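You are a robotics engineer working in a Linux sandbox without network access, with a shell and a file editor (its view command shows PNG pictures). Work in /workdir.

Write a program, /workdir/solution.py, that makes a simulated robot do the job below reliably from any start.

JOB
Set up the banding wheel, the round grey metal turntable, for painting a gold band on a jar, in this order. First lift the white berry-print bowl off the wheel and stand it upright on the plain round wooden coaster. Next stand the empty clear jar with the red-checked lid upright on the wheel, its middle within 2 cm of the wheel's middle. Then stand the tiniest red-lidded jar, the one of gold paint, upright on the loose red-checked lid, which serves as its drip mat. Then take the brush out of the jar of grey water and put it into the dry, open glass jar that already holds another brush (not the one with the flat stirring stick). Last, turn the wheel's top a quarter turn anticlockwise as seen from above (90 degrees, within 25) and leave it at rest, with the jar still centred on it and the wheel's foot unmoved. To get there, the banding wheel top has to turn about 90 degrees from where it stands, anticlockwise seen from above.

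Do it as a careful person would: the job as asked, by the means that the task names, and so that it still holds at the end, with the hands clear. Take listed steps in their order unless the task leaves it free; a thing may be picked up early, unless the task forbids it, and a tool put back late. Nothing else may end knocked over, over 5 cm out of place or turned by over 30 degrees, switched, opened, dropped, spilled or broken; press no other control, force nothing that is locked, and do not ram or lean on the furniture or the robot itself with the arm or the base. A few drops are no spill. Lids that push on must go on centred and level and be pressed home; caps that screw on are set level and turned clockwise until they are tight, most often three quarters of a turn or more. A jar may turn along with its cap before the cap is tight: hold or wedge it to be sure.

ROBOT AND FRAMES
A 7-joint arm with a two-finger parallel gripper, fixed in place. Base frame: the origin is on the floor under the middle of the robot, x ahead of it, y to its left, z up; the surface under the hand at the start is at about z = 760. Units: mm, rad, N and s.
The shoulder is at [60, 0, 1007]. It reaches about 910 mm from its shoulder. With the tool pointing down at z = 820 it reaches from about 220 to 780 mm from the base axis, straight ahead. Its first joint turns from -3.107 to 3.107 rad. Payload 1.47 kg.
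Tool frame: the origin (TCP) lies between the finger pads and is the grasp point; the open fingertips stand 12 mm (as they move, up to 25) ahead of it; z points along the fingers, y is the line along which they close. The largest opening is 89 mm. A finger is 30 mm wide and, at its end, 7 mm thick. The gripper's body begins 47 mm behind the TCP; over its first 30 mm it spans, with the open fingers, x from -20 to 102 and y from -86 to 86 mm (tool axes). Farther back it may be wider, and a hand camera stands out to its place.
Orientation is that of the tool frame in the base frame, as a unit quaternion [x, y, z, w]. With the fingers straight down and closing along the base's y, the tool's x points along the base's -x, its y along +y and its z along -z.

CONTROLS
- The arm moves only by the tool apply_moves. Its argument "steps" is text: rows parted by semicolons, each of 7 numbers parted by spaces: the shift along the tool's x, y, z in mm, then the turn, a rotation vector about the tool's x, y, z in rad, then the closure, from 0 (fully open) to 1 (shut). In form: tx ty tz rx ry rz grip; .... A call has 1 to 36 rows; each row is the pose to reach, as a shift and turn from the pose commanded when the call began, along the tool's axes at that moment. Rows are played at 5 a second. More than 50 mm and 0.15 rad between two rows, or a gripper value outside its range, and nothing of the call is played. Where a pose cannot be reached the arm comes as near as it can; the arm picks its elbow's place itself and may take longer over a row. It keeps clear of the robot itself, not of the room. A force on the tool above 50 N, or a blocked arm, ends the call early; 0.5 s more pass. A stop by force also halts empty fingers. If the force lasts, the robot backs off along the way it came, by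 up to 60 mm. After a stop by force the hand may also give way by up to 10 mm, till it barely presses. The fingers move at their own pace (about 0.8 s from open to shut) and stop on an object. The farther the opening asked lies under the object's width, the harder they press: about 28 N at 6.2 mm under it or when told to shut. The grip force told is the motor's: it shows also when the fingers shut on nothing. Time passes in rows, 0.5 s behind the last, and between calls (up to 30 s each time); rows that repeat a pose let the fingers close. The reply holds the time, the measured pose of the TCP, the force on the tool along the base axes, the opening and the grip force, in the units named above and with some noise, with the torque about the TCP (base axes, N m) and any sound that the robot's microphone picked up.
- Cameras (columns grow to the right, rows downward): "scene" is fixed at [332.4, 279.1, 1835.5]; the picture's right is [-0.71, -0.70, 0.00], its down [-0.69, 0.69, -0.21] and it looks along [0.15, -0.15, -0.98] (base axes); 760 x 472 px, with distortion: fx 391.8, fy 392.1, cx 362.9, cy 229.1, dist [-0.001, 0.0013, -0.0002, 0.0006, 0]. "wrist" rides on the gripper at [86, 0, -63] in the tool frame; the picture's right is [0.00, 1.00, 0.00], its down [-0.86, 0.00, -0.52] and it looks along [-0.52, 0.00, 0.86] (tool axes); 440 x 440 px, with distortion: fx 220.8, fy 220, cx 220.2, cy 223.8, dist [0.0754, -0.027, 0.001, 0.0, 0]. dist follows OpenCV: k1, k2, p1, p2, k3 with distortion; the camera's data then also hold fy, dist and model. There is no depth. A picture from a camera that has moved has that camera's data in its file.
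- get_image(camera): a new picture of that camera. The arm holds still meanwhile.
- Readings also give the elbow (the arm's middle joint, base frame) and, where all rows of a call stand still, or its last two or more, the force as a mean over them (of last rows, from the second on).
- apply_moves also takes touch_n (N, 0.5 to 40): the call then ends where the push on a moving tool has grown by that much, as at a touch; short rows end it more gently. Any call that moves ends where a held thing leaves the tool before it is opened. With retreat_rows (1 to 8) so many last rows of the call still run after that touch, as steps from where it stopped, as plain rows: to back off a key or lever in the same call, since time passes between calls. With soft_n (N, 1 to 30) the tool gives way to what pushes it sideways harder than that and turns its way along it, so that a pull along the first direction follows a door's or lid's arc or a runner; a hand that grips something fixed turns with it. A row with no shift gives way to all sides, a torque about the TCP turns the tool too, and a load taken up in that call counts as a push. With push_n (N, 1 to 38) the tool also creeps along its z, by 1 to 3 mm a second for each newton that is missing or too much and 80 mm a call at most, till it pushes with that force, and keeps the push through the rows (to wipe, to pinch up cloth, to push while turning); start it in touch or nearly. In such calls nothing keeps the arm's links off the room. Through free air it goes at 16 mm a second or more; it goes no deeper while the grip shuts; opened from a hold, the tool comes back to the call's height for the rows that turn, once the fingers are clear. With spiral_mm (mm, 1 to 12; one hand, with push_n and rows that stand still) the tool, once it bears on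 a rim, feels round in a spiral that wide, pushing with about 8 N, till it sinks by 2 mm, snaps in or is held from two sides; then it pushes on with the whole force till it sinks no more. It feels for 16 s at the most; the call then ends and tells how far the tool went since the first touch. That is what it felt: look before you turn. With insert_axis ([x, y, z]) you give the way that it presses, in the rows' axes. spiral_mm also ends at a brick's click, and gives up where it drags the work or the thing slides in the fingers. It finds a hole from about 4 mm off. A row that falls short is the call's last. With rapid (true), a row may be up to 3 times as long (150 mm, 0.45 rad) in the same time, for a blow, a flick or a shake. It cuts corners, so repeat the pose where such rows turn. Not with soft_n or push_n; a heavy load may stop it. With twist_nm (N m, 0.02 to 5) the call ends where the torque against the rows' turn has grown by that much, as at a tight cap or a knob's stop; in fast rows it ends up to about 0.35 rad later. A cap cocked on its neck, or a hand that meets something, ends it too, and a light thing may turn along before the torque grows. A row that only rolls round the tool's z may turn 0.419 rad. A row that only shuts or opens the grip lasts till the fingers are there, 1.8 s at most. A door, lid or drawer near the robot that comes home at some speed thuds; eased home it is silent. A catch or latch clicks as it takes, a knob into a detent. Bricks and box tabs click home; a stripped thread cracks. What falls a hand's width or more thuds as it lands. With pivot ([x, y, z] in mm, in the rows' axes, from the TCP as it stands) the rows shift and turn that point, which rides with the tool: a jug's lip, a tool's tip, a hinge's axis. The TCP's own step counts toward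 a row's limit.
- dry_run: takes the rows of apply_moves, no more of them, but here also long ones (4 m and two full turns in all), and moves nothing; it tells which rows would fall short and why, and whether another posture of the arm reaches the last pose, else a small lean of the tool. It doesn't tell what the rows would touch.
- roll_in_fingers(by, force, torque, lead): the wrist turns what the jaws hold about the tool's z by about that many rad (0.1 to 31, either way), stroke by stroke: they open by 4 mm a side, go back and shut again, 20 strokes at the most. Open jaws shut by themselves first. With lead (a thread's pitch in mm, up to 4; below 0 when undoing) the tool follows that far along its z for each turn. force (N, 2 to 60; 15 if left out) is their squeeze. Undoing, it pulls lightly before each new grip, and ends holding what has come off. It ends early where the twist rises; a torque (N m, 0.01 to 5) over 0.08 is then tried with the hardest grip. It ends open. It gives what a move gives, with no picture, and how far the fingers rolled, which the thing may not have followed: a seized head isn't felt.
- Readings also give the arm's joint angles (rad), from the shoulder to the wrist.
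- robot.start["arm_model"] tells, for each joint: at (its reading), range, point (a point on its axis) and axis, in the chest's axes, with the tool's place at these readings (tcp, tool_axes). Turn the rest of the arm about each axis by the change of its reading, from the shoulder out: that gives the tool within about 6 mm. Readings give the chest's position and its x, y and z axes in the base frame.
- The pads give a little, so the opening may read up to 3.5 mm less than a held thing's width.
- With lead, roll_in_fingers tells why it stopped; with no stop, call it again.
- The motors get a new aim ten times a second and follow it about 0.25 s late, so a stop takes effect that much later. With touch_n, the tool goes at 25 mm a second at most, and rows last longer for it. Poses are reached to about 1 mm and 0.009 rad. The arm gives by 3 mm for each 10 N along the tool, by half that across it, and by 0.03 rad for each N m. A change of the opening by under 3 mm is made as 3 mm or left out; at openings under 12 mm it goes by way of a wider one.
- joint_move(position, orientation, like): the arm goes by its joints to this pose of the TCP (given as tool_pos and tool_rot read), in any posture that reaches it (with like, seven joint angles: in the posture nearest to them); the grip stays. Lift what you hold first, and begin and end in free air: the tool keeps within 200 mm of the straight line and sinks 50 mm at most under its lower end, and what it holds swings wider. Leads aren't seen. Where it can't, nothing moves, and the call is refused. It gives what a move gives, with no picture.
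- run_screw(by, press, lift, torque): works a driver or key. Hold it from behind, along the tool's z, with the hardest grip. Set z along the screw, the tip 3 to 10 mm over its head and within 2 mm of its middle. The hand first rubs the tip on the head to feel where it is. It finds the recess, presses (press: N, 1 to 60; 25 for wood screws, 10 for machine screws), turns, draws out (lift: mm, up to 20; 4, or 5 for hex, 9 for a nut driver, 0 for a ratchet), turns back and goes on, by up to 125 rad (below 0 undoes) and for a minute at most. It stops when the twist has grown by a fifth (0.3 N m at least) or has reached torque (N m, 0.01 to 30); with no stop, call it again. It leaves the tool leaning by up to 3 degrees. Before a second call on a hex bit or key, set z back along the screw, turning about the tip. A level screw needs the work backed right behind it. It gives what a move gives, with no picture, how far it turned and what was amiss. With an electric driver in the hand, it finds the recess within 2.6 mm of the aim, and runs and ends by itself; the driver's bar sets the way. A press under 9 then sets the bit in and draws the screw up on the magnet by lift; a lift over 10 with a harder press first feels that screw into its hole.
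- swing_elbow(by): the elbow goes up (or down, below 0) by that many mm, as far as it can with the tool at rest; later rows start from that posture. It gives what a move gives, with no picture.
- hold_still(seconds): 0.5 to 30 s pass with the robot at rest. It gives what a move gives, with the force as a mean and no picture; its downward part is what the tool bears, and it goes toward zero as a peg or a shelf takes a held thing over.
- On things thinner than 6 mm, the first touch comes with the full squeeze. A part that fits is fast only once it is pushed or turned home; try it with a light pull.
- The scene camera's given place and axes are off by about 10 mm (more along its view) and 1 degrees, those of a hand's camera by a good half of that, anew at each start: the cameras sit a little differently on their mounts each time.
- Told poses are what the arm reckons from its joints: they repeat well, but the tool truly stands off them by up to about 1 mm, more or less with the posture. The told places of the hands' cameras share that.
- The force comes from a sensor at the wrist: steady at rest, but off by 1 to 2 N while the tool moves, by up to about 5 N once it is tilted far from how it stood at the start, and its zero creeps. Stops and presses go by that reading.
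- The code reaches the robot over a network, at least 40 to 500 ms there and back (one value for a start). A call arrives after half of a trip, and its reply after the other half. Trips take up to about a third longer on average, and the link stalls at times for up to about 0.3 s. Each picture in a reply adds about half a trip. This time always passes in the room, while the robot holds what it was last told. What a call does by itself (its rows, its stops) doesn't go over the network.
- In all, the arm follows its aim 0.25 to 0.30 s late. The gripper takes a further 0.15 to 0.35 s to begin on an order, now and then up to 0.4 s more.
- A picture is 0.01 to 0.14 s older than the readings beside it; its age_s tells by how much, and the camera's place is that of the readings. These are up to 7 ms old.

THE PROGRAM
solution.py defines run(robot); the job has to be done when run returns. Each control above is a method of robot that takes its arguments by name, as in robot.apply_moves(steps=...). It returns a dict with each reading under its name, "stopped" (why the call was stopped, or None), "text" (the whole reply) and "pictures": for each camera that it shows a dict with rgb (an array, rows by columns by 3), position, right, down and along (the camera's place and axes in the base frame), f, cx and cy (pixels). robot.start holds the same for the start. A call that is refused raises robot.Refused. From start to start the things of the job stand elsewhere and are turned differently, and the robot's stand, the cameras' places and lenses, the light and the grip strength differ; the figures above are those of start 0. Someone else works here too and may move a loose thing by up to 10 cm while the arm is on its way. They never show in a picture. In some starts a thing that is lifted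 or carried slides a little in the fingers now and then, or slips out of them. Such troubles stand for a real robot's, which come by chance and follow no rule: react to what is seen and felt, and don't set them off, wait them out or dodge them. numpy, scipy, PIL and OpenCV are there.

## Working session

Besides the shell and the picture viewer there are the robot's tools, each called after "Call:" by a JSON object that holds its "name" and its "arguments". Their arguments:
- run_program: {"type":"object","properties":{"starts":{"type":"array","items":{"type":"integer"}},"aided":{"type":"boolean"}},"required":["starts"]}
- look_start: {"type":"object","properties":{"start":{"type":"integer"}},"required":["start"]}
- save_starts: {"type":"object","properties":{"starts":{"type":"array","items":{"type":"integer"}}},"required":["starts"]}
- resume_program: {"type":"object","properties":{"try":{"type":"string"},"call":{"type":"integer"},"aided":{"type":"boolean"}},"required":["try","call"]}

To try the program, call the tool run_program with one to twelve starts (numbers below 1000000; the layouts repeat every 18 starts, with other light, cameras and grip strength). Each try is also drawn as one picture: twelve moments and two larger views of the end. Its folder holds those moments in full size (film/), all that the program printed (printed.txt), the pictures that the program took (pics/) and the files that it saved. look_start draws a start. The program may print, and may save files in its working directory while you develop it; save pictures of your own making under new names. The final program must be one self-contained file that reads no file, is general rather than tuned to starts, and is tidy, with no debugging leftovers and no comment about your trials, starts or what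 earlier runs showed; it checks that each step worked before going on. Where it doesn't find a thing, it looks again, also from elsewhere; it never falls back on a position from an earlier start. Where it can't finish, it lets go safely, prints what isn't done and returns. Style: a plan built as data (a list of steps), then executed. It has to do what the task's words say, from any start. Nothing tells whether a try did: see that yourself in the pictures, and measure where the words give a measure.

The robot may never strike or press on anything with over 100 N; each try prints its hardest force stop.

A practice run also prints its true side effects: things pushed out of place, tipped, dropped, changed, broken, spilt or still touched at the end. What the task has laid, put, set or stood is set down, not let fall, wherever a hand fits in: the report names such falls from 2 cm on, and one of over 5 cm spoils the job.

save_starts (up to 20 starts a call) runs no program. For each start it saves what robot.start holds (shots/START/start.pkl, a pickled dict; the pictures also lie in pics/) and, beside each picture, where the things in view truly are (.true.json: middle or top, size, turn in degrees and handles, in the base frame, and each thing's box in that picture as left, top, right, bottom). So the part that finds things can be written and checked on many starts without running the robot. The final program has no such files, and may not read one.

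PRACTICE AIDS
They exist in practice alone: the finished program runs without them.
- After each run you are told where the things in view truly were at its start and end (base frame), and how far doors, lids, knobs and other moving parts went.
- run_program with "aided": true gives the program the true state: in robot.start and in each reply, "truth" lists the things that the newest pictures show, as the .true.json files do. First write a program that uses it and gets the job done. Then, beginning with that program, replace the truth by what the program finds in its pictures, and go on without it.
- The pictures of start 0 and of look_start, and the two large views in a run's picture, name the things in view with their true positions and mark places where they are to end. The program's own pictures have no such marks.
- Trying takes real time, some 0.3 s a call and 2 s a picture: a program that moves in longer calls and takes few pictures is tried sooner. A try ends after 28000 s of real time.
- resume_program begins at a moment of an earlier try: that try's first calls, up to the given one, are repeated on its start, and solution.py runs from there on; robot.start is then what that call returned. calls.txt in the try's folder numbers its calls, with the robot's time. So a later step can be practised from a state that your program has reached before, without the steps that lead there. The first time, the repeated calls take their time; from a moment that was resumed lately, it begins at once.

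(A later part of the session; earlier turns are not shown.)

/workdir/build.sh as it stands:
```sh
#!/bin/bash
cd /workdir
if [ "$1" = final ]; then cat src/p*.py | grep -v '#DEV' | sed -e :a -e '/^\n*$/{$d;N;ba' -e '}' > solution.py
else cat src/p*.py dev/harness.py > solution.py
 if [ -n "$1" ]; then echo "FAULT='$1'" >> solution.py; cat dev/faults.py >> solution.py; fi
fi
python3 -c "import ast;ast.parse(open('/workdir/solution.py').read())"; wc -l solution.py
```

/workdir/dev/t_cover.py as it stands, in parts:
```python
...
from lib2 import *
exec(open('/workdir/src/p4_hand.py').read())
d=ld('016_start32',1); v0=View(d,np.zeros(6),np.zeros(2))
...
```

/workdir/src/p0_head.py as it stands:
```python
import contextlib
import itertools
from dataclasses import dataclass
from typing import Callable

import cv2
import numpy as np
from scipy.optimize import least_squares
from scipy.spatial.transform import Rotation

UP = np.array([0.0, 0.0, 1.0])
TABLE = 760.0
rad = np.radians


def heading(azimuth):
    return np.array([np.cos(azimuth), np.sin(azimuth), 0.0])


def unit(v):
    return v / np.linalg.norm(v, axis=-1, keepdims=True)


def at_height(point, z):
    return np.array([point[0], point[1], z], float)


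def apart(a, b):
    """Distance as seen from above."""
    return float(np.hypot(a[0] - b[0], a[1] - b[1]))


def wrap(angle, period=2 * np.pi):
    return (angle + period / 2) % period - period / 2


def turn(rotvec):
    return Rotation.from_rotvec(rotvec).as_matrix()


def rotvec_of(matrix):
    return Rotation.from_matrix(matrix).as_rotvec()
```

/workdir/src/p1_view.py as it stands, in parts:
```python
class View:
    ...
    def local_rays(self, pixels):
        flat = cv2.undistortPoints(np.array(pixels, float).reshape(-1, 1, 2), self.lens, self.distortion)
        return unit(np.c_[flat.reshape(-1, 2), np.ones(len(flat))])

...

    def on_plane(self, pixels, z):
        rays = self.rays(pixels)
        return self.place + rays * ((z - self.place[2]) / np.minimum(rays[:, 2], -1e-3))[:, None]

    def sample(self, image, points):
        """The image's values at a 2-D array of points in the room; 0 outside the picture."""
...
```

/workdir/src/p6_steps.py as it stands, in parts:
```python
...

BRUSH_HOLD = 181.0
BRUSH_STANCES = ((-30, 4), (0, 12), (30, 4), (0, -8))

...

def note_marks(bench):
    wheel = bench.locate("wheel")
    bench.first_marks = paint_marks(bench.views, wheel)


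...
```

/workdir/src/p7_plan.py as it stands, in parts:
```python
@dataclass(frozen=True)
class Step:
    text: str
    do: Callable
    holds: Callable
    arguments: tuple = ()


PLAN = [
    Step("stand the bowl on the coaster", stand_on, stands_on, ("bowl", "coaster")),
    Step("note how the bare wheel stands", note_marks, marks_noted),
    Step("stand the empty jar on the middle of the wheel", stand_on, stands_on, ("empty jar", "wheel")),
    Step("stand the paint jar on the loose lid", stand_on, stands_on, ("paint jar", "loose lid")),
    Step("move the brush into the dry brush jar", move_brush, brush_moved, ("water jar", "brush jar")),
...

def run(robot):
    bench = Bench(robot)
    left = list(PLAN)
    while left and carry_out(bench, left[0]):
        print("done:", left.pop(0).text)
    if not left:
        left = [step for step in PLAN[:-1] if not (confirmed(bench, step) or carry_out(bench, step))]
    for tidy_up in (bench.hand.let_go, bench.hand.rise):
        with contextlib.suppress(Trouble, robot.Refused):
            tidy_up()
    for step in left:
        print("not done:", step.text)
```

```bash
cd /workdir && python3 - <<'E'
def sub(f,a,b):
    s=open(f).read(); assert s.count(a)==1,(f,a,s.count(a)); open(f,'w').write(s.replace(a,b))
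def pre(f,t):
    s=open(f).read(); open(f,'w').write(t+s)
def sec(t): return ('# ---- '+t+' ').ljust(120,'-')+'\n\n'
pre('src/p0_head.py','''"""Sets up a banding wheel for painting a gold band on a jar.

The job is the list PLAN at the end of this file; each step is done, checked in new pictures and tried afresh if it
doesn't hold. Things are found with the hand camera, by their size, their height and the look of their edges.
Lengths are in mm and angles in rad, in the robot's base frame unless said otherwise.
"""
''')
pre('src/p1_view.py',sec('Pictures'))
pre('src/p2_round.py',sec('Finding round things'))
pre('src/p3_brush.py',sec('Finding brushes, and the marks on the wheel'))
pre('src/p4_hand.py',sec('Moving the hand'))
pre('src/p5_bench.py',sec('Keeping track of the table'))
pre('src/p6_steps.py',sec('Standing one thing on another'))
sub('src/p6_steps.py','BRUSH_HOLD = 181.0\n',sec('Moving the brush')+'BRUSH_HOLD = 181.0  # from the bristles\' tip\n')
sub('src/p6_steps.py','def note_marks(bench):',sec('Turning the wheel')+'def note_marks(bench):')
pre('src/p7_plan.py',sec('The plan'))
sub('src/p7_plan.py','for step in PLAN[:-1] if not','for step in PLAN if not')
sub('src/p7_plan.py','''def run(robot):
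    bench''','''def run(robot):
    """Works through the plan in its order, then makes sure that every step still holds."""
    bench''')
sub('src/p7_plan.py','''class Step:
    text''','''class Step:
    """A part of the job: do and holds are both called with the bench and the arguments."""
    text''')
E
./build.sh final; awk 'length>120{print FILENAME": "FNR": "length}' solution.py; python3 -m pyflakes solution.py 2>&1 | head; python3 -m pycodestyle --max-line-length=120 solution.py 2>&1 | head
python3 - <<'E'
import re,ast
s=open('/workdir/solution.py').read(); t=ast.parse(s)
names=[n.name for n in ast.walk(t) if isinstance(n,(ast.FunctionDef,ast.ClassDef))]+[x.id for n in t.body if isinstance(n,ast.Assign) for g in n.targets for x in ast.walk(g) if isinstance(x,ast.Name)]
print([n for n in names if len(re.findall(r'\b'+n+r'\b',s))<2])
E
grep -n "DEV\|truth\|open(\|pickle" solution.py
```

```text
1107 solution.py
python3.13: No module named pyflakes
python3.13: No module named pycodestyle
['on_plane']
```

```bash
cd /workdir && python3 - <<'E'
def sub(f,a,b):
    s=open(f).read(); assert s.count(a)==1,(f,a,s.count(a)); open(f,'w').write(s.replace(a,b))
sub('src/p1_view.py','''    def on_plane(self, pixels, z):
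        rays = self.rays(pixels)
        return self.place + rays * ((z - self.place[2]) / np.minimum(rays[:, 2], -1e-3))[:, None]

''','')
s=open('src/p1_view.py').read()
import re
print(re.findall(r'.*\brays\(.*',open('solution.py').read()))
E
```

```text
['    def rays(self, pixels):', '        rays = self.rays(pixels)']
```

```bash
cd /workdir && python3 - <<'E'
def sub(f,a,b):
    s=open(f).read(); assert s.count(a)==1,(f,a,s.count(a)); open(f,'w').write(s.replace(a,b))
sub('src/p1_view.py','''    def rays(self, pixels):
        return self.local_rays(pixels) @ self.axes.T

''','')
E
./build.sh final; cp solution.py dev/final_v1.py; python3 -c "
import importlib.util as u
s=u.spec_from_file_location('s','solution.py'); m=u.module_from_spec(s); import sys; sys.modules['s']=m; s.loader.exec_module(m); print(len(m.PLAN))"
```

```text
1100 solution.py
6
```

Call:
{"name": "run_program", "arguments": {"starts": [50,51,52,53,54,55,56,57,58,59,60,61]}}

```text
start 50: the program ran to its end; ended at 300 s after 185 calls; force stops 0; side effects: none; picture: runs/019_start50/film.png
truly, at the start (base frame, mm): finished berry bowl middle [580.0, 470.0, 860.0], turned -90.0 degrees; plain coaster middle [300.0, 311.0, 767.0], turned 85.0 degrees; empty jar middle [756.0, -99.0, 806.0], turned -90.0 degrees; banding wheel top [580.0, 470.0, 830.0], turned -90.0 degrees; small paint jar middle [666.0, -157.0, 791.0], turned -90.0 degrees; spare lid middle [341.0, 132.0, 765.0], turned -103.0 degrees; 25 mm flat brush middle [855.0, 79.0, 869.0], turned -53.0 degrees; brush jar middle [908.0, -55.0, 805.0], turned -73.0 degrees; banding wheel top middle [580.0, 470.0, 823.0], turned to 0.0 degrees (shut 0.0, open 360.0)
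truly, at the end (base frame, mm): finished berry bowl middle [300.0, 312.0, 804.0], turned -79.0 degrees; plain coaster middle [300.0, 311.0, 767.0], turned 85.0 degrees; empty jar middle [578.0, 473.0, 866.0], turned 55.0 degrees; 25 mm flat brush middle [890.0, -68.0, 876.0], turned -136.0 degrees; brush jar middle [908.0, -55.0, 805.0], turned -73.0 degrees; banding wheel top middle [580.0, 470.0, 823.0], turned to 94.1 degrees (shut 0.0, open 360.0); empty jar lid middle [578.0, 473.0, 900.0], turned 55.0 degrees; banding wheel middle [580.0, 470.0, 785.0], turned -90.0 degrees; flat paper bag middle [715.0, 222.0, 766.0], turned -90.0 degrees; flat paper bag middle [718.0, 216.0, 762.0], turned -90.0 degrees; glue jar lid middle [702.0, -23.0, 851.0], turned -90.0 degrees; cotton wad middle [589.0, -26.0, 774.0]; rinse water jar middle [845.0, 93.0, 823.0], turned -65.0 degrees; glue jar middle [702.0, -23.0, 811.0], turned -90.0 degrees; cotton wad middle [606.0, -48.0, 786.0]
truly, parts that move: banding wheel top turns from 0 (shut) to 360 (open) degrees: 0 at the start, -0.4 to 94.9 on the way, 94.1 at the end
done: stand the bowl on the coaster
done: note how the bare wheel stands
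done: stand the empty jar on the middle of the wheel
done: stand the paint jar on the loose lid
done: move the brush into the dry brush jar
done: turn the wheel a quarter turn anticlockwise

start 51: the program ran to its end; ended at 382 s after 186 calls; force stops 0; side effects: none; picture: runs/019_start51/film.png
truly, at the start (base frame, mm): finished berry bowl middle [580.0, 420.0, 860.0], turned -90.0 degrees; plain coaster middle [377.0, 540.0, 767.0], turned 86.0 degrees; empty jar middle [756.0, -149.0, 806.0], turned -90.0 degrees; banding wheel top [580.0, 420.0, 830.0], turned -90.0 degrees; small paint jar middle [666.0, -207.0, 791.0], turned -90.0 degrees; spare lid middle [499.0, 189.0, 765.0], turned -75.0 degrees; 25 mm flat brush middle [855.0, 29.0, 869.0], turned -53.0 degrees; brush jar middle [908.0, -105.0, 805.0], turned -73.0 degrees; banding wheel top middle [580.0, 420.0, 823.0], turned to 0.0 degrees (shut 0.0, open 360.0); berry print dish middle [397.0, -201.0, 781.0], turned -90.0 degrees; woven mat middle [420.0, -211.0, 764.0], turned -94.0 degrees; cotton wad middle [589.0, -76.0, 774.0]; crumpled plastic film middle [548.0, -173.0, 777.0], its own corners [[492.0, -58.0, 768.0], [514.0, -279.0, 770.0], [611.0, -292.0, 770.0], [564.0, -102.0, 768.0]], 97% lying open; cotton wad middle [606.0, -98.0, 786.0]; twist of napkin middle [516.0, -201.0, 770.0], turned -90.0 degrees; glue jar lid middle [702.0, -73.0, 851.0], turned -90.0 degrees
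truly, at the end (base frame, mm): finished berry bowl middle [378.0, 540.0, 804.0], turned -70.0 degrees; plain coaster middle [377.0, 540.0, 767.0], turned 86.0 degrees; empty jar middle [578.0, 423.0, 866.0], turned 54.0 degrees; small paint jar middle [499.0, 189.0, 793.0], turned 12.0 degrees; spare lid middle [499.0, 189.0, 765.0], turned -75.0 degrees; 25 mm flat brush middle [890.0, -121.0, 876.0], turned -134.0 degrees; brush jar middle [908.0, -105.0, 805.0], turned -73.0 degrees; banding wheel top middle [580.0, 420.0, 823.0], turned to 91.6 degrees (shut 0.0, open 360.0); empty jar lid middle [578.0, 423.0, 900.0], turned 54.0 degrees; small paint jar lid middle [499.0, 189.0, 812.0], turned 12.0 degrees; banding wheel middle [580.0, 420.0, 785.0], turned -90.0 degrees; flat paper bag middle [715.0, 172.0, 766.0], turned -90.0 degrees; flat paper bag middle [718.0, 166.0, 762.0], turned -90.0 degrees; glue jar lid middle [702.0, -73.0, 851.0], turned -90.0 degrees; cotton wad middle [589.0, -76.0, 774.0]; rinse water jar middle [845.0, 43.0, 823.0], turned -65.0 degrees
truly, parts that move: banding wheel top turns from 0 (shut) to 360 (open) degrees: 0 at the start, -1.6 to 92.4 on the way, 91.6 at the end
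done: stand the bowl on the coaster
done: note how the bare wheel stands
done: stand the empty jar on the middle of the wheel
done: stand the paint jar on the loose lid
done: move the brush into the dry brush jar
done: turn the wheel a quarter turn anticlockwise

start 52: the program ran to its end; ended at 341 s after 186 calls; force stops 0; side effects: none; picture: runs/019_start52/film.png
truly, at the start (base frame, mm): finished berry bowl middle [580.0, 420.0, 860.0], turned -90.0 degrees; plain coaster middle [290.0, 482.0, 767.0], turned -6.0 degrees; empty jar middle [756.0, -149.0, 806.0], turned -90.0 degrees; banding wheel top [580.0, 420.0, 830.0], turned -90.0 degrees; small paint jar middle [666.0, -207.0, 791.0], turned -90.0 degrees; spare lid middle [326.0, 157.0, 765.0], turned -94.0 degrees; 25 mm flat brush middle [855.0, 29.0, 869.0], turned -53.0 degrees; brush jar middle [908.0, -105.0, 805.0], turned -73.0 degrees; banding wheel top middle [580.0, 420.0, 823.0], turned to 0.0 degrees (shut 0.0, open 360.0); glue jar lid middle [702.0, -73.0, 851.0], turned -90.0 degrees; cotton wad middle [589.0, -76.0, 774.0]; cotton wad middle [606.0, -98.0, 786.0]; glue jar middle [702.0, -73.0, 811.0], turned -90.0 degrees; flat paper bag middle [715.0, 172.0, 766.0], turned -90.0 degrees; cotton pad middle [613.0, -133.0, 778.0]; flat paper bag middle [718.0, 166.0, 762.0], turned -90.0 degrees
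truly, at the end (base frame, mm): finished berry bowl middle [290.0, 482.0, 804.0], turned -65.0 degrees; plain coaster middle [290.0, 482.0, 767.0], turned -6.0 degrees; empty jar middle [578.0, 423.0, 866.0], turned 52.0 degrees; small paint jar middle [327.0, 157.0, 793.0], turned -41.0 degrees; spare lid middle [326.0, 157.0, 765.0], turned -94.0 degrees; 25 mm flat brush middle [891.0, -122.0, 876.0], turned -134.0 degrees; brush jar middle [908.0, -105.0, 805.0], turned -73.0 degrees; banding wheel top middle [580.0, 420.0, 823.0], turned to 91.8 degrees (shut 0.0, open 360.0); empty jar lid middle [578.0, 423.0, 900.0], turned 52.0 degrees; banding wheel middle [580.0, 420.0, 785.0], turned -90.0 degrees; flat paper bag middle [715.0, 172.0, 766.0], turned -90.0 degrees; flat paper bag middle [718.0, 166.0, 762.0], turned -90.0 degrees; small paint jar lid middle [327.0, 157.0, 812.0], turned -41.0 degrees; glue jar lid middle [702.0, -73.0, 851.0], turned -90.0 degrees; cotton wad middle [589.0, -76.0, 774.0]; rinse water jar middle [845.0, 43.0, 823.0], turned -65.0 degrees
truly, parts that move: banding wheel top turns from 0 (shut) to 360 (open) degrees: 0 at the start, -0.3 to 92.7 on the way, 91.8 at the end
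done: stand the bowl on the coaster
done: note how the bare wheel stands
done: stand the empty jar on the middle of the wheel
done: stand the paint jar on the loose lid
done: move the brush into the dry brush jar
done: turn the wheel a quarter turn anticlockwise

start 53: the program ran to its end; ended at 311 s after 187 calls; force stops 0; side effects: none; picture: runs/019_start53/film.png
truly, at the start (base frame, mm): finished berry bowl middle [580.0, 370.0, 860.0], turned -90.0 degrees; plain coaster middle [430.0, 206.0, 767.0], turned 86.0 degrees; empty jar middle [756.0, -199.0, 806.0], turned -90.0 degrees; banding wheel top [580.0, 370.0, 830.0], turned -90.0 degrees; small paint jar middle [666.0, -257.0, 791.0], turned -90.0 degrees; spare lid middle [424.0, 79.0, 765.0], turned 79.0 degrees; 25 mm flat brush middle [855.0, -21.0, 869.0], turned -53.0 degrees; brush jar middle [908.0, -155.0, 805.0], turned -73.0 degrees; banding wheel top middle [580.0, 370.0, 823.0], turned to 0.0 degrees (shut 0.0, open 360.0); cotton wad middle [589.0, -126.0, 774.0]; cotton wad middle [606.0, -148.0, 786.0]; glue jar lid middle [702.0, -123.0, 851.0], turned -90.0 degrees; berry print dish middle [397.0, -251.0, 781.0], turned -90.0 degrees; flat paper bag middle [715.0, 122.0, 766.0], turned -90.0 degrees; flat paper bag middle [718.0, 116.0, 762.0], turned -90.0 degrees; cotton pad middle [613.0, -183.0, 778.0]
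truly, at the end (base frame, mm): finished berry bowl middle [432.0, 204.0, 804.0], turned -97.0 degrees; empty jar middle [582.0, 370.0, 866.0], turned 53.0 degrees; small paint jar middle [425.0, 76.0, 793.0], turned 5.0 degrees; spare lid middle [424.0, 79.0, 765.0], turned 79.0 degrees; 25 mm flat brush middle [891.0, -173.0, 876.0], turned -133.0 degrees; brush jar middle [908.0, -155.0, 805.0], turned -73.0 degrees; banding wheel top middle [580.0, 370.0, 823.0], turned to 91.5 degrees (shut 0.0, open 360.0); empty jar lid middle [582.0, 370.0, 900.0], turned 53.0 degrees; small paint jar lid middle [425.0, 76.0, 812.0], turned 5.0 degrees; flat paper bag middle [715.0, 122.0, 766.0], turned -90.0 degrees; flat paper bag middle [718.0, 116.0, 762.0], turned -90.0 degrees; glue jar lid middle [702.0, -123.0, 851.0], turned -90.0 degrees; cotton wad middle [589.0, -126.0, 774.0]; rinse water jar middle [845.0, -7.0, 823.0], turned -65.0 degrees; glue jar middle [702.0, -123.0, 811.0], turned -90.0 degrees; cotton wad middle [606.0, -148.0, 786.0]
truly, parts that move: banding wheel top turns from 0 (shut) to 360 (open) degrees: 0 at the start, -1 to 92.1 on the way, 91.5 at the end
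done: stand the bowl on the coaster
done: note how the bare wheel stands
done: stand the empty jar on the middle of the wheel
done: stand the paint jar on the loose lid
done: move the brush into the dry brush jar
done: turn the wheel a quarter turn anticlockwise

start 54: the program ran to its end; ended at 307 s after 186 calls; force stops 0; side effects: none; picture: runs/019_start54/film.png
truly, at the start (base frame, mm): finished berry bowl middle [580.0, 420.0, 860.0], turned -90.0 degrees; plain coaster middle [363.0, 404.0, 767.0], turned 34.0 degrees; empty jar middle [756.0, -149.0, 806.0], turned -90.0 degrees; banding wheel top [580.0, 420.0, 830.0], turned -90.0 degrees; small paint jar middle [666.0, -207.0, 791.0], turned -90.0 degrees; spare lid middle [296.0, 90.0, 765.0], turned -108.0 degrees; 25 mm flat brush middle [855.0, 29.0, 869.0], turned -53.0 degrees; brush jar middle [908.0, -105.0, 805.0], turned -73.0 degrees; banding wheel top middle [580.0, 420.0, 823.0], turned to 0.0 degrees (shut 0.0, open 360.0)
truly, at the end (base frame, mm): finished berry bowl middle [363.0, 405.0, 804.0], turned -75.0 degrees; plain coaster middle [363.0, 404.0, 767.0], turned 34.0 degrees; empty jar middle [578.0, 421.0, 866.0], turned 47.0 degrees; small paint jar middle [297.0, 91.0, 793.0], turned 10.0 degrees; spare lid middle [296.0, 90.0, 765.0], turned -108.0 degrees; 25 mm flat brush middle [891.0, -121.0, 876.0], turned -134.0 degrees; brush jar middle [908.0, -105.0, 805.0], turned -73.0 degrees; banding wheel top middle [580.0, 420.0, 823.0], turned to 93.5 degrees (shut 0.0, open 360.0); empty jar lid middle [578.0, 421.0, 900.0], turned 47.0 degrees; banding wheel middle [580.0, 420.0, 785.0], turned -90.0 degrees; flat paper bag middle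 [715.0, 172.0, 766.0], turned -90.0 degrees; flat paper bag middle [718.0, 166.0, 762.0], turned -90.0 degrees; small paint jar lid middle [297.0, 91.0, 812.0], turned 10.0 degrees; glue jar lid middle [702.0, -73.0, 851.0], turned -90.0 degrees; cotton wad middle [589.0, -76.0, 774.0]; rinse water jar middle [845.0, 43.0, 823.0], turned -65.0 degrees
truly, parts that move: banding wheel top turns from 0 (shut) to 360 (open) degrees: 0 at the start, 0 to 94.2 on the way, 93.5 at the end
done: stand the bowl on the coaster
done: note how the bare wheel stands
done: stand the empty jar on the middle of the wheel
done: stand the paint jar on the loose lid
done: move the brush into the dry brush jar
done: turn the wheel a quarter turn anticlockwise

start 55: the program ran to its end; ended at 303 s after 186 calls; force stops 0; side effects: none; picture: runs/019_start55/film.png
truly, at the start (base frame, mm): finished berry bowl middle [580.0, 420.0, 860.0], turned -90.0 degrees; plain coaster middle [281.0, 469.0, 767.0], turned 6.0 degrees; empty jar middle [756.0, -149.0, 806.0], turned -90.0 degrees; banding wheel top [580.0, 420.0, 830.0], turned -90.0 degrees; small paint jar middle [666.0, -207.0, 791.0], turned -90.0 degrees; spare lid middle [466.0, 96.0, 765.0], turned 94.0 degrees; 25 mm flat brush middle [855.0, 29.0, 869.0], turned -53.0 degrees; brush jar middle [908.0, -105.0, 805.0], turned -73.0 degrees; banding wheel top middle [580.0, 420.0, 823.0], turned to 0.0 degrees (shut 0.0, open 360.0); berry print dish middle [397.0, -201.0, 781.0], turned -90.0 degrees; cotton wad middle [589.0, -76.0, 774.0]; cotton wad middle [606.0, -98.0, 786.0]; glue jar lid middle [702.0, -73.0, 851.0], turned -90.0 degrees
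truly, at the end (base frame, mm): finished berry bowl middle [281.0, 469.0, 804.0], turned -64.0 degrees; plain coaster middle [281.0, 469.0, 767.0], turned 6.0 degrees; empty jar middle [578.0, 422.0, 866.0], turned 54.0 degrees; small paint jar middle [467.0, 95.0, 793.0], turned -58.0 degrees; spare lid middle [466.0, 96.0, 765.0], turned 94.0 degrees; 25 mm flat brush middle [893.0, -124.0, 876.0], turned -134.0 degrees; brush jar middle [908.0, -105.0, 805.0], turned -73.0 degrees; banding wheel top middle [580.0, 420.0, 823.0], turned to 93.0 degrees (shut 0.0, open 360.0); empty jar lid middle [578.0, 422.0, 900.0], turned 54.0 degrees; banding wheel middle [580.0, 420.0, 785.0], turned -90.0 degrees; flat paper bag middle [715.0, 172.0, 766.0], turned -90.0 degrees; flat paper bag middle [718.0, 166.0, 762.0], turned -90.0 degrees; glue jar lid middle [702.0, -73.0, 851.0], turned -90.0 degrees; cotton wad middle [589.0, -76.0, 774.0]; rinse water jar middle [845.0, 43.0, 823.0], turned -65.0 degrees; glue jar middle [702.0, -73.0, 811.0], turned -90.0 degrees
truly, parts that move: banding wheel top turns from 0 (shut) to 360 (open) degrees: 0 at the start, -0.4 to 93.8 on the way, 93 at the end
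done: stand the bowl on the coaster
done: note how the bare wheel stands
done: stand the empty jar on the middle of the wheel
done: stand the paint jar on the loose lid
done: move the brush into the dry brush jar
done: turn the wheel a quarter turn anticlockwise

start 56: the program ran to its end; ended at 371 s after 186 calls; force stops 0; side effects: none; picture: runs/019_start56/film.png
truly, at the start (base frame, mm): finished berry bowl middle [580.0, 420.0, 860.0], turned -90.0 degrees; plain coaster middle [412.0, 491.0, 767.0], turned 148.0 degrees; empty jar middle [756.0, -149.0, 806.0], turned -90.0 degrees; banding wheel top [580.0, 420.0, 830.0], turned -90.0 degrees; small paint jar middle [666.0, -207.0, 791.0], turned -90.0 degrees; spare lid middle [338.0, 277.0, 765.0], turned 98.0 degrees; 25 mm flat brush middle [855.0, 29.0, 869.0], turned -53.0 degrees; brush jar middle [908.0, -105.0, 805.0], turned -73.0 degrees; banding wheel top middle [580.0, 420.0, 823.0], turned to 0.0 degrees (shut 0.0, open 360.0); banding wheel middle [580.0, 420.0, 785.0], turned -90.0 degrees; flat paper bag middle [715.0, 172.0, 766.0], turned -90.0 degrees; flat paper bag middle [718.0, 166.0, 762.0], turned -90.0 degrees
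truly, at the end (base frame, mm): finished berry bowl middle [413.0, 491.0, 804.0], turned -76.0 degrees; plain coaster middle [412.0, 491.0, 767.0], turned 148.0 degrees; empty jar middle [580.0, 423.0, 866.0], turned 54.0 degrees; small paint jar middle [339.0, 276.0, 793.0], turned -27.0 degrees; spare lid middle [338.0, 277.0, 765.0], turned 98.0 degrees; 25 mm flat brush middle [890.0, -122.0, 876.0], turned -135.0 degrees; brush jar middle [908.0, -105.0, 805.0], turned -73.0 degrees; banding wheel top middle [580.0, 420.0, 823.0], turned to 91.5 degrees (shut 0.0, open 360.0); empty jar lid middle [580.0, 423.0, 900.0], turned 54.0 degrees; small paint jar lid middle [339.0, 276.0, 812.0], turned -27.0 degrees; flat paper bag middle [715.0, 172.0, 766.0], turned -90.0 degrees; flat paper bag middle [718.0, 166.0, 762.0], turned -90.0 degrees; glue jar lid middle [702.0, -73.0, 851.0], turned -90.0 degrees; rinse water jar middle [845.0, 43.0, 823.0], turned -65.0 degrees; glue jar middle [702.0, -73.0, 811.0], turned -90.0 degrees
truly, parts that move: banding wheel top turns from 0 (shut) to 360 (open) degrees: 0 at the start, -1.3 to 92.6 on the way, 91.5 at the end
done: stand the bowl on the coaster
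done: note how the bare wheel stands
done: stand the empty jar on the middle of the wheel
done: stand the paint jar on the loose lid
done: move the brush into the dry brush jar
done: turn the wheel a quarter turn anticlockwise

start 57: the program ran to its end; ended at 364 s after 186 calls; force stops 0; side effects: none; picture: runs/019_start57/film.png
truly, at the start (base frame, mm): finished berry bowl middle [580.0, 420.0, 860.0], turned -90.0 degrees; plain coaster middle [367.0, 342.0, 767.0], turned -6.0 degrees; empty jar middle [756.0, -149.0, 806.0], turned -90.0 degrees; banding wheel top [580.0, 420.0, 830.0], turned -90.0 degrees; small paint jar middle [666.0, -207.0, 791.0], turned -90.0 degrees; spare lid middle [405.0, 97.0, 765.0], turned -5.0 degrees; 25 mm flat brush middle [855.0, 29.0, 869.0], turned -53.0 degrees; brush jar middle [908.0, -105.0, 805.0], turned -73.0 degrees; banding wheel top middle [580.0, 420.0, 823.0], turned to 0.0 degrees (shut 0.0, open 360.0); glue jar lid middle [702.0, -73.0, 851.0], turned -90.0 degrees; cotton wad middle [606.0, -97.0, 786.0]; cotton wad middle [589.0, -76.0, 774.0]; crumpled plastic film middle [548.0, -173.0, 777.0], its own corners [[492.0, -58.0, 768.0], [514.0, -279.0, 770.0], [611.0, -292.0, 770.0], [564.0, -102.0, 768.0]], 97% lying open; berry print dish middle [397.0, -201.0, 781.0], turned -90.0 degrees; twist of napkin middle [516.0, -201.0, 770.0], turned -90.0 degrees; cotton pad middle [613.0, -133.0, 778.0]
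truly, at the end (base frame, mm): finished berry bowl middle [368.0, 344.0, 804.0], turned -81.0 degrees; plain coaster middle [367.0, 342.0, 767.0], turned -6.0 degrees; empty jar middle [578.0, 421.0, 866.0], turned 54.0 degrees; spare lid middle [405.0, 97.0, 765.0], turned -5.0 degrees; 25 mm flat brush middle [890.0, -120.0, 876.0], turned -133.0 degrees; brush jar middle [908.0, -105.0, 805.0], turned -73.0 degrees; banding wheel top middle [580.0, 420.0, 823.0], turned to 91.5 degrees (shut 0.0, open 360.0); empty jar lid middle [578.0, 421.0, 900.0], turned 54.0 degrees; small paint jar lid middle [405.0, 98.0, 812.0], turned -56.0 degrees; flat paper bag middle [715.0, 172.0, 766.0], turned -90.0 degrees; flat paper bag middle [718.0, 166.0, 762.0], turned -90.0 degrees; glue jar lid middle [702.0, -73.0, 851.0], turned -90.0 degrees; cotton wad middle [589.0, -76.0, 774.0]; rinse water jar middle [845.0, 43.0, 823.0], turned -65.0 degrees; glue jar middle [702.0, -73.0, 811.0], turned -90.0 degrees; cotton wad middle [606.0, -97.0, 786.0]
truly, parts that move: banding wheel top turns from 0 (shut) to 360 (open) degrees: 0 at the start, -1.6 to 92.5 on the way, 91.5 at the end
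done: stand the bowl on the coaster
done: note how the bare wheel stands
done: stand the empty jar on the middle of the wheel
done: stand the paint jar on the loose lid
done: move the brush into the dry brush jar
done: turn the wheel a quarter turn anticlockwise

start 58: the program ran to its end; ended at 308 s after 186 calls; force stops 0; side effects: none; picture: runs/019_start58/film.png
truly, at the start (base frame, mm): finished berry bowl middle [580.0, 370.0, 860.0], turned -90.0 degrees; plain coaster middle [361.0, 351.0, 767.0], turned 63.0 degrees; empty jar middle [756.0, -199.0, 806.0], turned -90.0 degrees; banding wheel top [580.0, 370.0, 830.0], turned -90.0 degrees; small paint jar middle [666.0, -257.0, 791.0], turned -90.0 degrees; spare lid middle [336.0, 54.0, 765.0], turned -19.0 degrees; 25 mm flat brush middle [855.0, -21.0, 869.0], turned -53.0 degrees; brush jar middle [908.0, -155.0, 805.0], turned -73.0 degrees; banding wheel top middle [580.0, 370.0, 823.0], turned to 0.0 degrees (shut 0.0, open 360.0); berry print dish middle [397.0, -251.0, 781.0], turned -90.0 degrees; woven mat middle [420.0, -261.0, 764.0], turned -94.0 degrees; twist of napkin middle [516.0, -251.0, 770.0], turned -90.0 degrees; crumpled plastic film middle [548.0, -223.0, 777.0], its own corners [[492.0, -108.0, 768.0], [514.0, -329.0, 770.0], [611.0, -342.0, 770.0], [564.0, -152.0, 768.0]], 97% lying open; cotton wad middle [589.0, -126.0, 774.0]; cotton wad middle [606.0, -148.0, 786.0]; cotton pad middle [613.0, -183.0, 778.0]
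truly, at the end (base frame, mm): finished berry bowl middle [361.0, 350.0, 804.0], turned -76.0 degrees; plain coaster middle [361.0, 351.0, 767.0], turned 63.0 degrees; empty jar middle [581.0, 370.0, 866.0], turned 49.0 degrees; spare lid middle [336.0, 54.0, 765.0], turned -19.0 degrees; 25 mm flat brush middle [891.0, -173.0, 876.0], turned -137.0 degrees; brush jar middle [908.0, -155.0, 805.0], turned -73.0 degrees; banding wheel top middle [580.0, 370.0, 823.0], turned to 89.6 degrees (shut 0.0, open 360.0); empty jar lid middle [581.0, 370.0, 900.0], turned 49.0 degrees; flat paper bag middle [715.0, 122.0, 766.0], turned -90.0 degrees; flat paper bag middle [718.0, 116.0, 762.0], turned -90.0 degrees; glue jar lid middle [702.0, -123.0, 851.0], turned -90.0 degrees; cotton wad middle [589.0, -126.0, 774.0]; rinse water jar middle [845.0, -7.0, 823.0], turned -65.0 degrees; glue jar middle [702.0, -123.0, 811.0], turned -90.0 degrees; cotton wad middle [606.0, -148.0, 786.0]
truly, parts that move: banding wheel top turns from 0 (shut) to 360 (open) degrees: 0 at the start, 0 to 90.4 on the way, 89.6 at the end
done: stand the bowl on the coaster
done: note how the bare wheel stands
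done: stand the empty jar on the middle of the wheel
done: stand the paint jar on the loose lid
done: move the brush into the dry brush jar
done: turn the wheel a quarter turn anticlockwise

start 59: the program ran to its end; ended at 342 s after 185 calls; force stops 0; side effects: none; picture: runs/019_start59/film.png
truly, at the start (base frame, mm): finished berry bowl middle [580.0, 420.0, 860.0], turned -90.0 degrees; plain coaster middle [390.0, 273.0, 767.0], turned -171.0 degrees; empty jar middle [756.0, -149.0, 806.0], turned -90.0 degrees; banding wheel top [580.0, 420.0, 830.0], turned -90.0 degrees; small paint jar middle [666.0, -207.0, 791.0], turned -90.0 degrees; spare lid middle [483.0, 108.0, 765.0], turned 158.0 degrees; 25 mm flat brush middle [855.0, 29.0, 869.0], turned -53.0 degrees; brush jar middle [908.0, -105.0, 805.0], turned -73.0 degrees; banding wheel top middle [580.0, 420.0, 823.0], turned to 0.0 degrees (shut 0.0, open 360.0); cotton wad middle [589.0, -76.0, 774.0]; cotton wad middle [606.0, -98.0, 786.0]; flat paper bag middle [715.0, 172.0, 766.0], turned -90.0 degrees; berry print dish middle [397.0, -201.0, 781.0], turned -90.0 degrees
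truly, at the end (base frame, mm): finished berry bowl middle [389.0, 272.0, 804.0], turned -89.0 degrees; plain coaster middle [390.0, 273.0, 767.0], turned -171.0 degrees; empty jar middle [578.0, 420.0, 866.0], turned 52.0 degrees; spare lid middle [483.0, 108.0, 765.0], turned 158.0 degrees; 25 mm flat brush middle [890.0, -121.0, 876.0], turned -139.0 degrees; brush jar middle [908.0, -105.0, 805.0], turned -73.0 degrees; banding wheel top middle [580.0, 420.0, 823.0], turned to 91.4 degrees (shut 0.0, open 360.0); empty jar lid middle [578.0, 420.0, 900.0], turned 52.0 degrees; flat paper bag middle [715.0, 172.0, 766.0], turned -90.0 degrees; flat paper bag middle [718.0, 166.0, 762.0], turned -90.0 degrees; glue jar lid middle [702.0, -73.0, 851.0], turned -90.0 degrees; cotton wad middle [589.0, -76.0, 774.0]; rinse water jar middle [845.0, 43.0, 823.0], turned -65.0 degrees; glue jar middle [702.0, -73.0, 811.0], turned -90.0 degrees; cotton wad middle [606.0, -98.0, 786.0]
truly, parts that move: banding wheel top turns from 0 (shut) to 360 (open) degrees: 0 at the start, 0 to 92.6 on the way, 91.4 at the end
done: stand the bowl on the coaster
done: note how the bare wheel stands
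done: stand the empty jar on the middle of the wheel
done: stand the paint jar on the loose lid
done: move the brush into the dry brush jar
done: turn the wheel a quarter turn anticlockwise

start 60: the program ran to its end; ended at 328 s after 189 calls; force stops 0; side effects: none; picture: runs/019_start60/film.png
truly, at the start (base frame, mm): finished berry bowl middle [579.0, 409.0, 860.0], turned 84.0 degrees; plain coaster middle [410.0, 505.0, 767.0], turned -123.0 degrees; empty jar middle [756.0, -149.0, 806.0], turned -90.0 degrees; banding wheel top [580.0, 420.0, 830.0], turned -90.0 degrees; small paint jar middle [666.0, -207.0, 791.0], turned -90.0 degrees; spare lid middle [343.0, 120.0, 765.0], turned 110.0 degrees; 25 mm flat brush middle [855.0, 29.0, 869.0], turned -53.0 degrees; brush jar middle [908.0, -105.0, 805.0], turned -73.0 degrees; banding wheel top middle [580.0, 420.0, 823.0], turned to -0.0 degrees (shut 0.0, open 360.0); berry print dish middle [397.0, -201.0, 781.0], turned -90.0 degrees; cotton wad middle [589.0, -76.0, 774.0]; cotton wad middle [606.0, -98.0, 786.0]; glue jar lid middle [702.0, -73.0, 851.0], turned -90.0 degrees
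truly, at the end (base frame, mm): finished berry bowl middle [412.0, 506.0, 804.0], turned 101.0 degrees; plain coaster middle [410.0, 505.0, 767.0], turned -123.0 degrees; empty jar middle [580.0, 420.0, 866.0], turned 51.0 degrees; spare lid middle [343.0, 120.0, 765.0], turned 110.0 degrees; 25 mm flat brush middle [889.0, -117.0, 876.0], turned -134.0 degrees; brush jar middle [908.0, -105.0, 805.0], turned -73.0 degrees; banding wheel top middle [580.0, 420.0, 823.0], turned to 88.9 degrees (shut 0.0, open 360.0); empty jar lid middle [580.0, 420.0, 900.0], turned 51.0 degrees; flat paper bag middle [715.0, 172.0, 766.0], turned -90.0 degrees; flat paper bag middle [718.0, 166.0, 762.0], turned -90.0 degrees; small paint jar lid middle [343.0, 119.0, 812.0], turned -48.0 degrees; glue jar lid middle [702.0, -73.0, 851.0], turned -90.0 degrees; cotton wad middle [589.0, -76.0, 774.0]; rinse water jar middle [845.0, 43.0, 823.0], turned -65.0 degrees; glue jar middle [702.0, -73.0, 811.0], turned -90.0 degrees; cotton wad middle [606.0, -98.0, 786.0]
truly, parts that move: banding wheel top turns from 0 (shut) to 360 (open) degrees: -0 at the start, -2.2 to 89.6 on the way, 88.9 at the end
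done: stand the bowl on the coaster
done: note how the bare wheel stands
done: stand the empty jar on the middle of the wheel
done: stand the paint jar on the loose lid
done: move the brush into the dry brush jar
done: turn the wheel a quarter turn anticlockwise

start 61: the program ran to its end; ended at 318 s after 189 calls; force stops 0; side effects: none; picture: runs/019_start61/film.png
truly, at the start (base frame, mm): finished berry bowl middle [580.0, 370.0, 860.0], turned -90.0 degrees; plain coaster middle [297.0, 61.0, 767.0], turned -76.0 degrees; empty jar middle [756.0, -199.0, 806.0], turned -90.0 degrees; banding wheel top [580.0, 370.0, 830.0], turned -90.0 degrees; small paint jar middle [666.0, -257.0, 791.0], turned -90.0 degrees; spare lid middle [380.0, 197.0, 765.0], turned -172.0 degrees; 25 mm flat brush middle [855.0, -21.0, 869.0], turned -53.0 degrees; brush jar middle [908.0, -155.0, 805.0], turned -73.0 degrees; banding wheel top middle [580.0, 370.0, 823.0], turned to 0.0 degrees (shut 0.0, open 360.0); berry print dish middle [397.0, -251.0, 781.0], turned -90.0 degrees; woven mat middle [420.0, -260.0, 764.0], turned -94.0 degrees; twist of napkin middle [516.0, -251.0, 770.0], turned -90.0 degrees; crumpled plastic film middle [548.0, -223.0, 777.0], its own corners [[492.0, -108.0, 768.0], [514.0, -329.0, 770.0], [611.0, -342.0, 770.0], [564.0, -152.0, 768.0]], 97% lying open; cotton wad middle [606.0, -147.0, 786.0]; cotton wad middle [589.0, -126.0, 774.0]; cotton pad middle [613.0, -183.0, 778.0]
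truly, at the end (base frame, mm): finished berry bowl middle [296.0, 62.0, 804.0], turned -171.0 degrees; empty jar middle [578.0, 370.0, 866.0], turned 53.0 degrees; small paint jar middle [381.0, 197.0, 793.0], turned -65.0 degrees; spare lid middle [380.0, 197.0, 765.0], turned -172.0 degrees; 25 mm flat brush middle [891.0, -172.0, 876.0], turned -137.0 degrees; brush jar middle [908.0, -155.0, 805.0], turned -73.0 degrees; banding wheel top middle [580.0, 370.0, 823.0], turned to 90.7 degrees (shut 0.0, open 360.0); empty jar lid middle [578.0, 370.0, 900.0], turned 53.0 degrees; small paint jar lid middle [381.0, 197.0, 812.0], turned -65.0 degrees; flat paper bag middle [715.0, 122.0, 766.0], turned -90.0 degrees; flat paper bag middle [718.0, 116.0, 762.0], turned -90.0 degrees; glue jar lid middle [702.0, -123.0, 851.0], turned -90.0 degrees; cotton wad middle [589.0, -126.0, 774.0]; rinse water jar middle [845.0, -7.0, 823.0], turned -65.0 degrees; glue jar middle [702.0, -123.0, 811.0], turned -90.0 degrees; cotton wad middle [606.0, -147.0, 786.0]
truly, parts that move: banding wheel top turns from 0 (shut) to 360 (open) degrees: 0 at the start, -1.9 to 90.7 on the way, 90.7 at the end
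done: stand the bowl on the coaster
done: note how the bare wheel stands
done: stand the empty jar on the middle of the wheel
done: stand the paint jar on the loose lid
done: move the brush into the dry brush jar
done: turn the wheel a quarter turn anticlockwise
```

View /workdir/runs/019_start50/film.png

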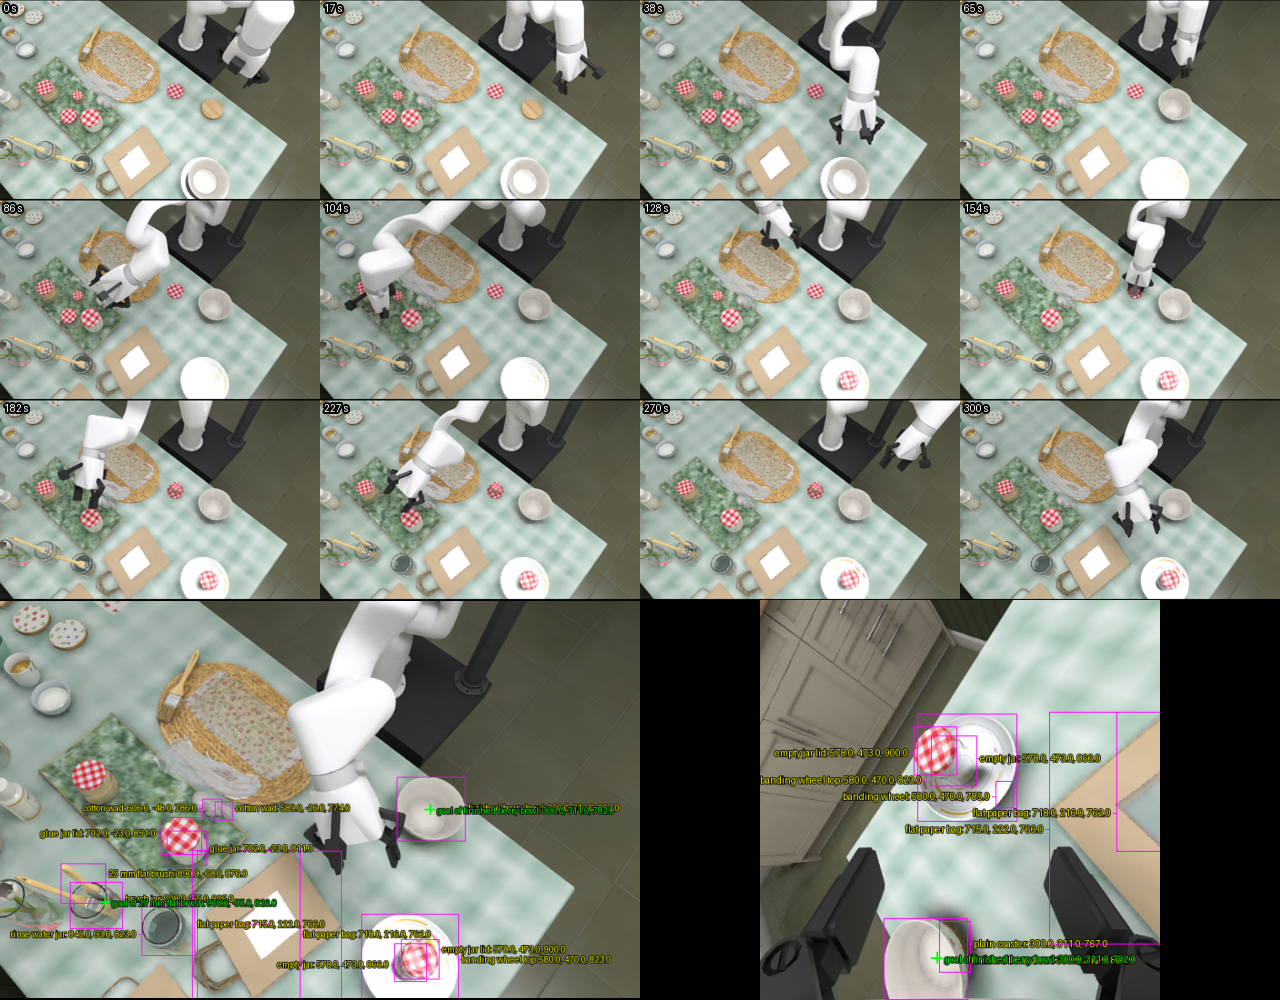

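```bash
cd /workdir && ls runs/019_start58 runs/019_start58/film; ls runs/019_start58/pics | tail -30; tail -30 runs/019_start58/calls.txt | cut -c1-120
```

```text
runs/019_start58:
calls.txt
film
film.png
pics
printed.txt
solution.py

runs/019_start58/film:
00_0s.png
01_17s.png
02_43s.png
03_65s.png
04_84s.png
05_104s.png
06_130s.png
07_157s.png
08_184s.png
09_221s.png
10_265s.png
11_308s.png
179_wrist.json
179_wrist.png
190_wrist.json
190_wrist.png
192_wrist.json
192_wrist.png
195_wrist.json
195_wrist.png
197_wrist.json
197_wrist.png
199_wrist.json
199_wrist.png
201_wrist.json
201_wrist.png
203_wrist.json
203_wrist.png
205_wrist.json
205_wrist.png
208_wrist.json
208_wrist.png
210_wrist.json
210_wrist.png
212_wrist.json
212_wrist.png
214_wrist.json
214_wrist.png
216_wrist.json
216_wrist.png
218_wrist.json
218_wrist.png
157 268.4 s apply_moves
158 270.9 s apply_moves
159 274.0 s joint_move
160 274.1 s get_image
161 277.0 s joint_move
162 277.2 s get_image
163 279.8 s joint_move
164 279.9 s get_image
165 282.2 s joint_move
166 282.4 s get_image
167 285.0 s joint_move
168 285.1 s get_image
169 287.9 s joint_move
170 288.0 s get_image
171 290.4 s joint_move
172 290.6 s get_image
173 292.9 s joint_move
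174 293.0 s get_image
175 295.5 s joint_move
176 295.6 s get_image
177 297.8 s joint_move
178 298.0 s get_image
179 300.1 s joint_move
180 300.2 s get_image
181 302.4 s joint_move
182 302.5 s get_image
183 304.8 s joint_move
184 304.9 s get_image
185 307.8 s joint_move
186 308.0 s get_image
```

```bash
cd /workdir && cat > dev/endpics.py <<'E'
import sys,glob,cv2,numpy as np
rows=[]
for r in sys.argv[1:]:
    fs=sorted(glob.glob(f'/workdir/runs/{r}/pics/*_wrist.png'))[-14:]
    ims=[cv2.imread(fs[k])[60:300,100:340] for k in (0,4,5,7,12)]
    row=np.hstack(ims); cv2.putText(row,r,(4,16),0,0.55,(0,0,255),2); rows.append(row)
cv2.imwrite('/tmp/end.png',np.vstack(rows))
E
python3 dev/endpics.py 019_start50 019_start58 019_start59
```

```text
(no output)
```

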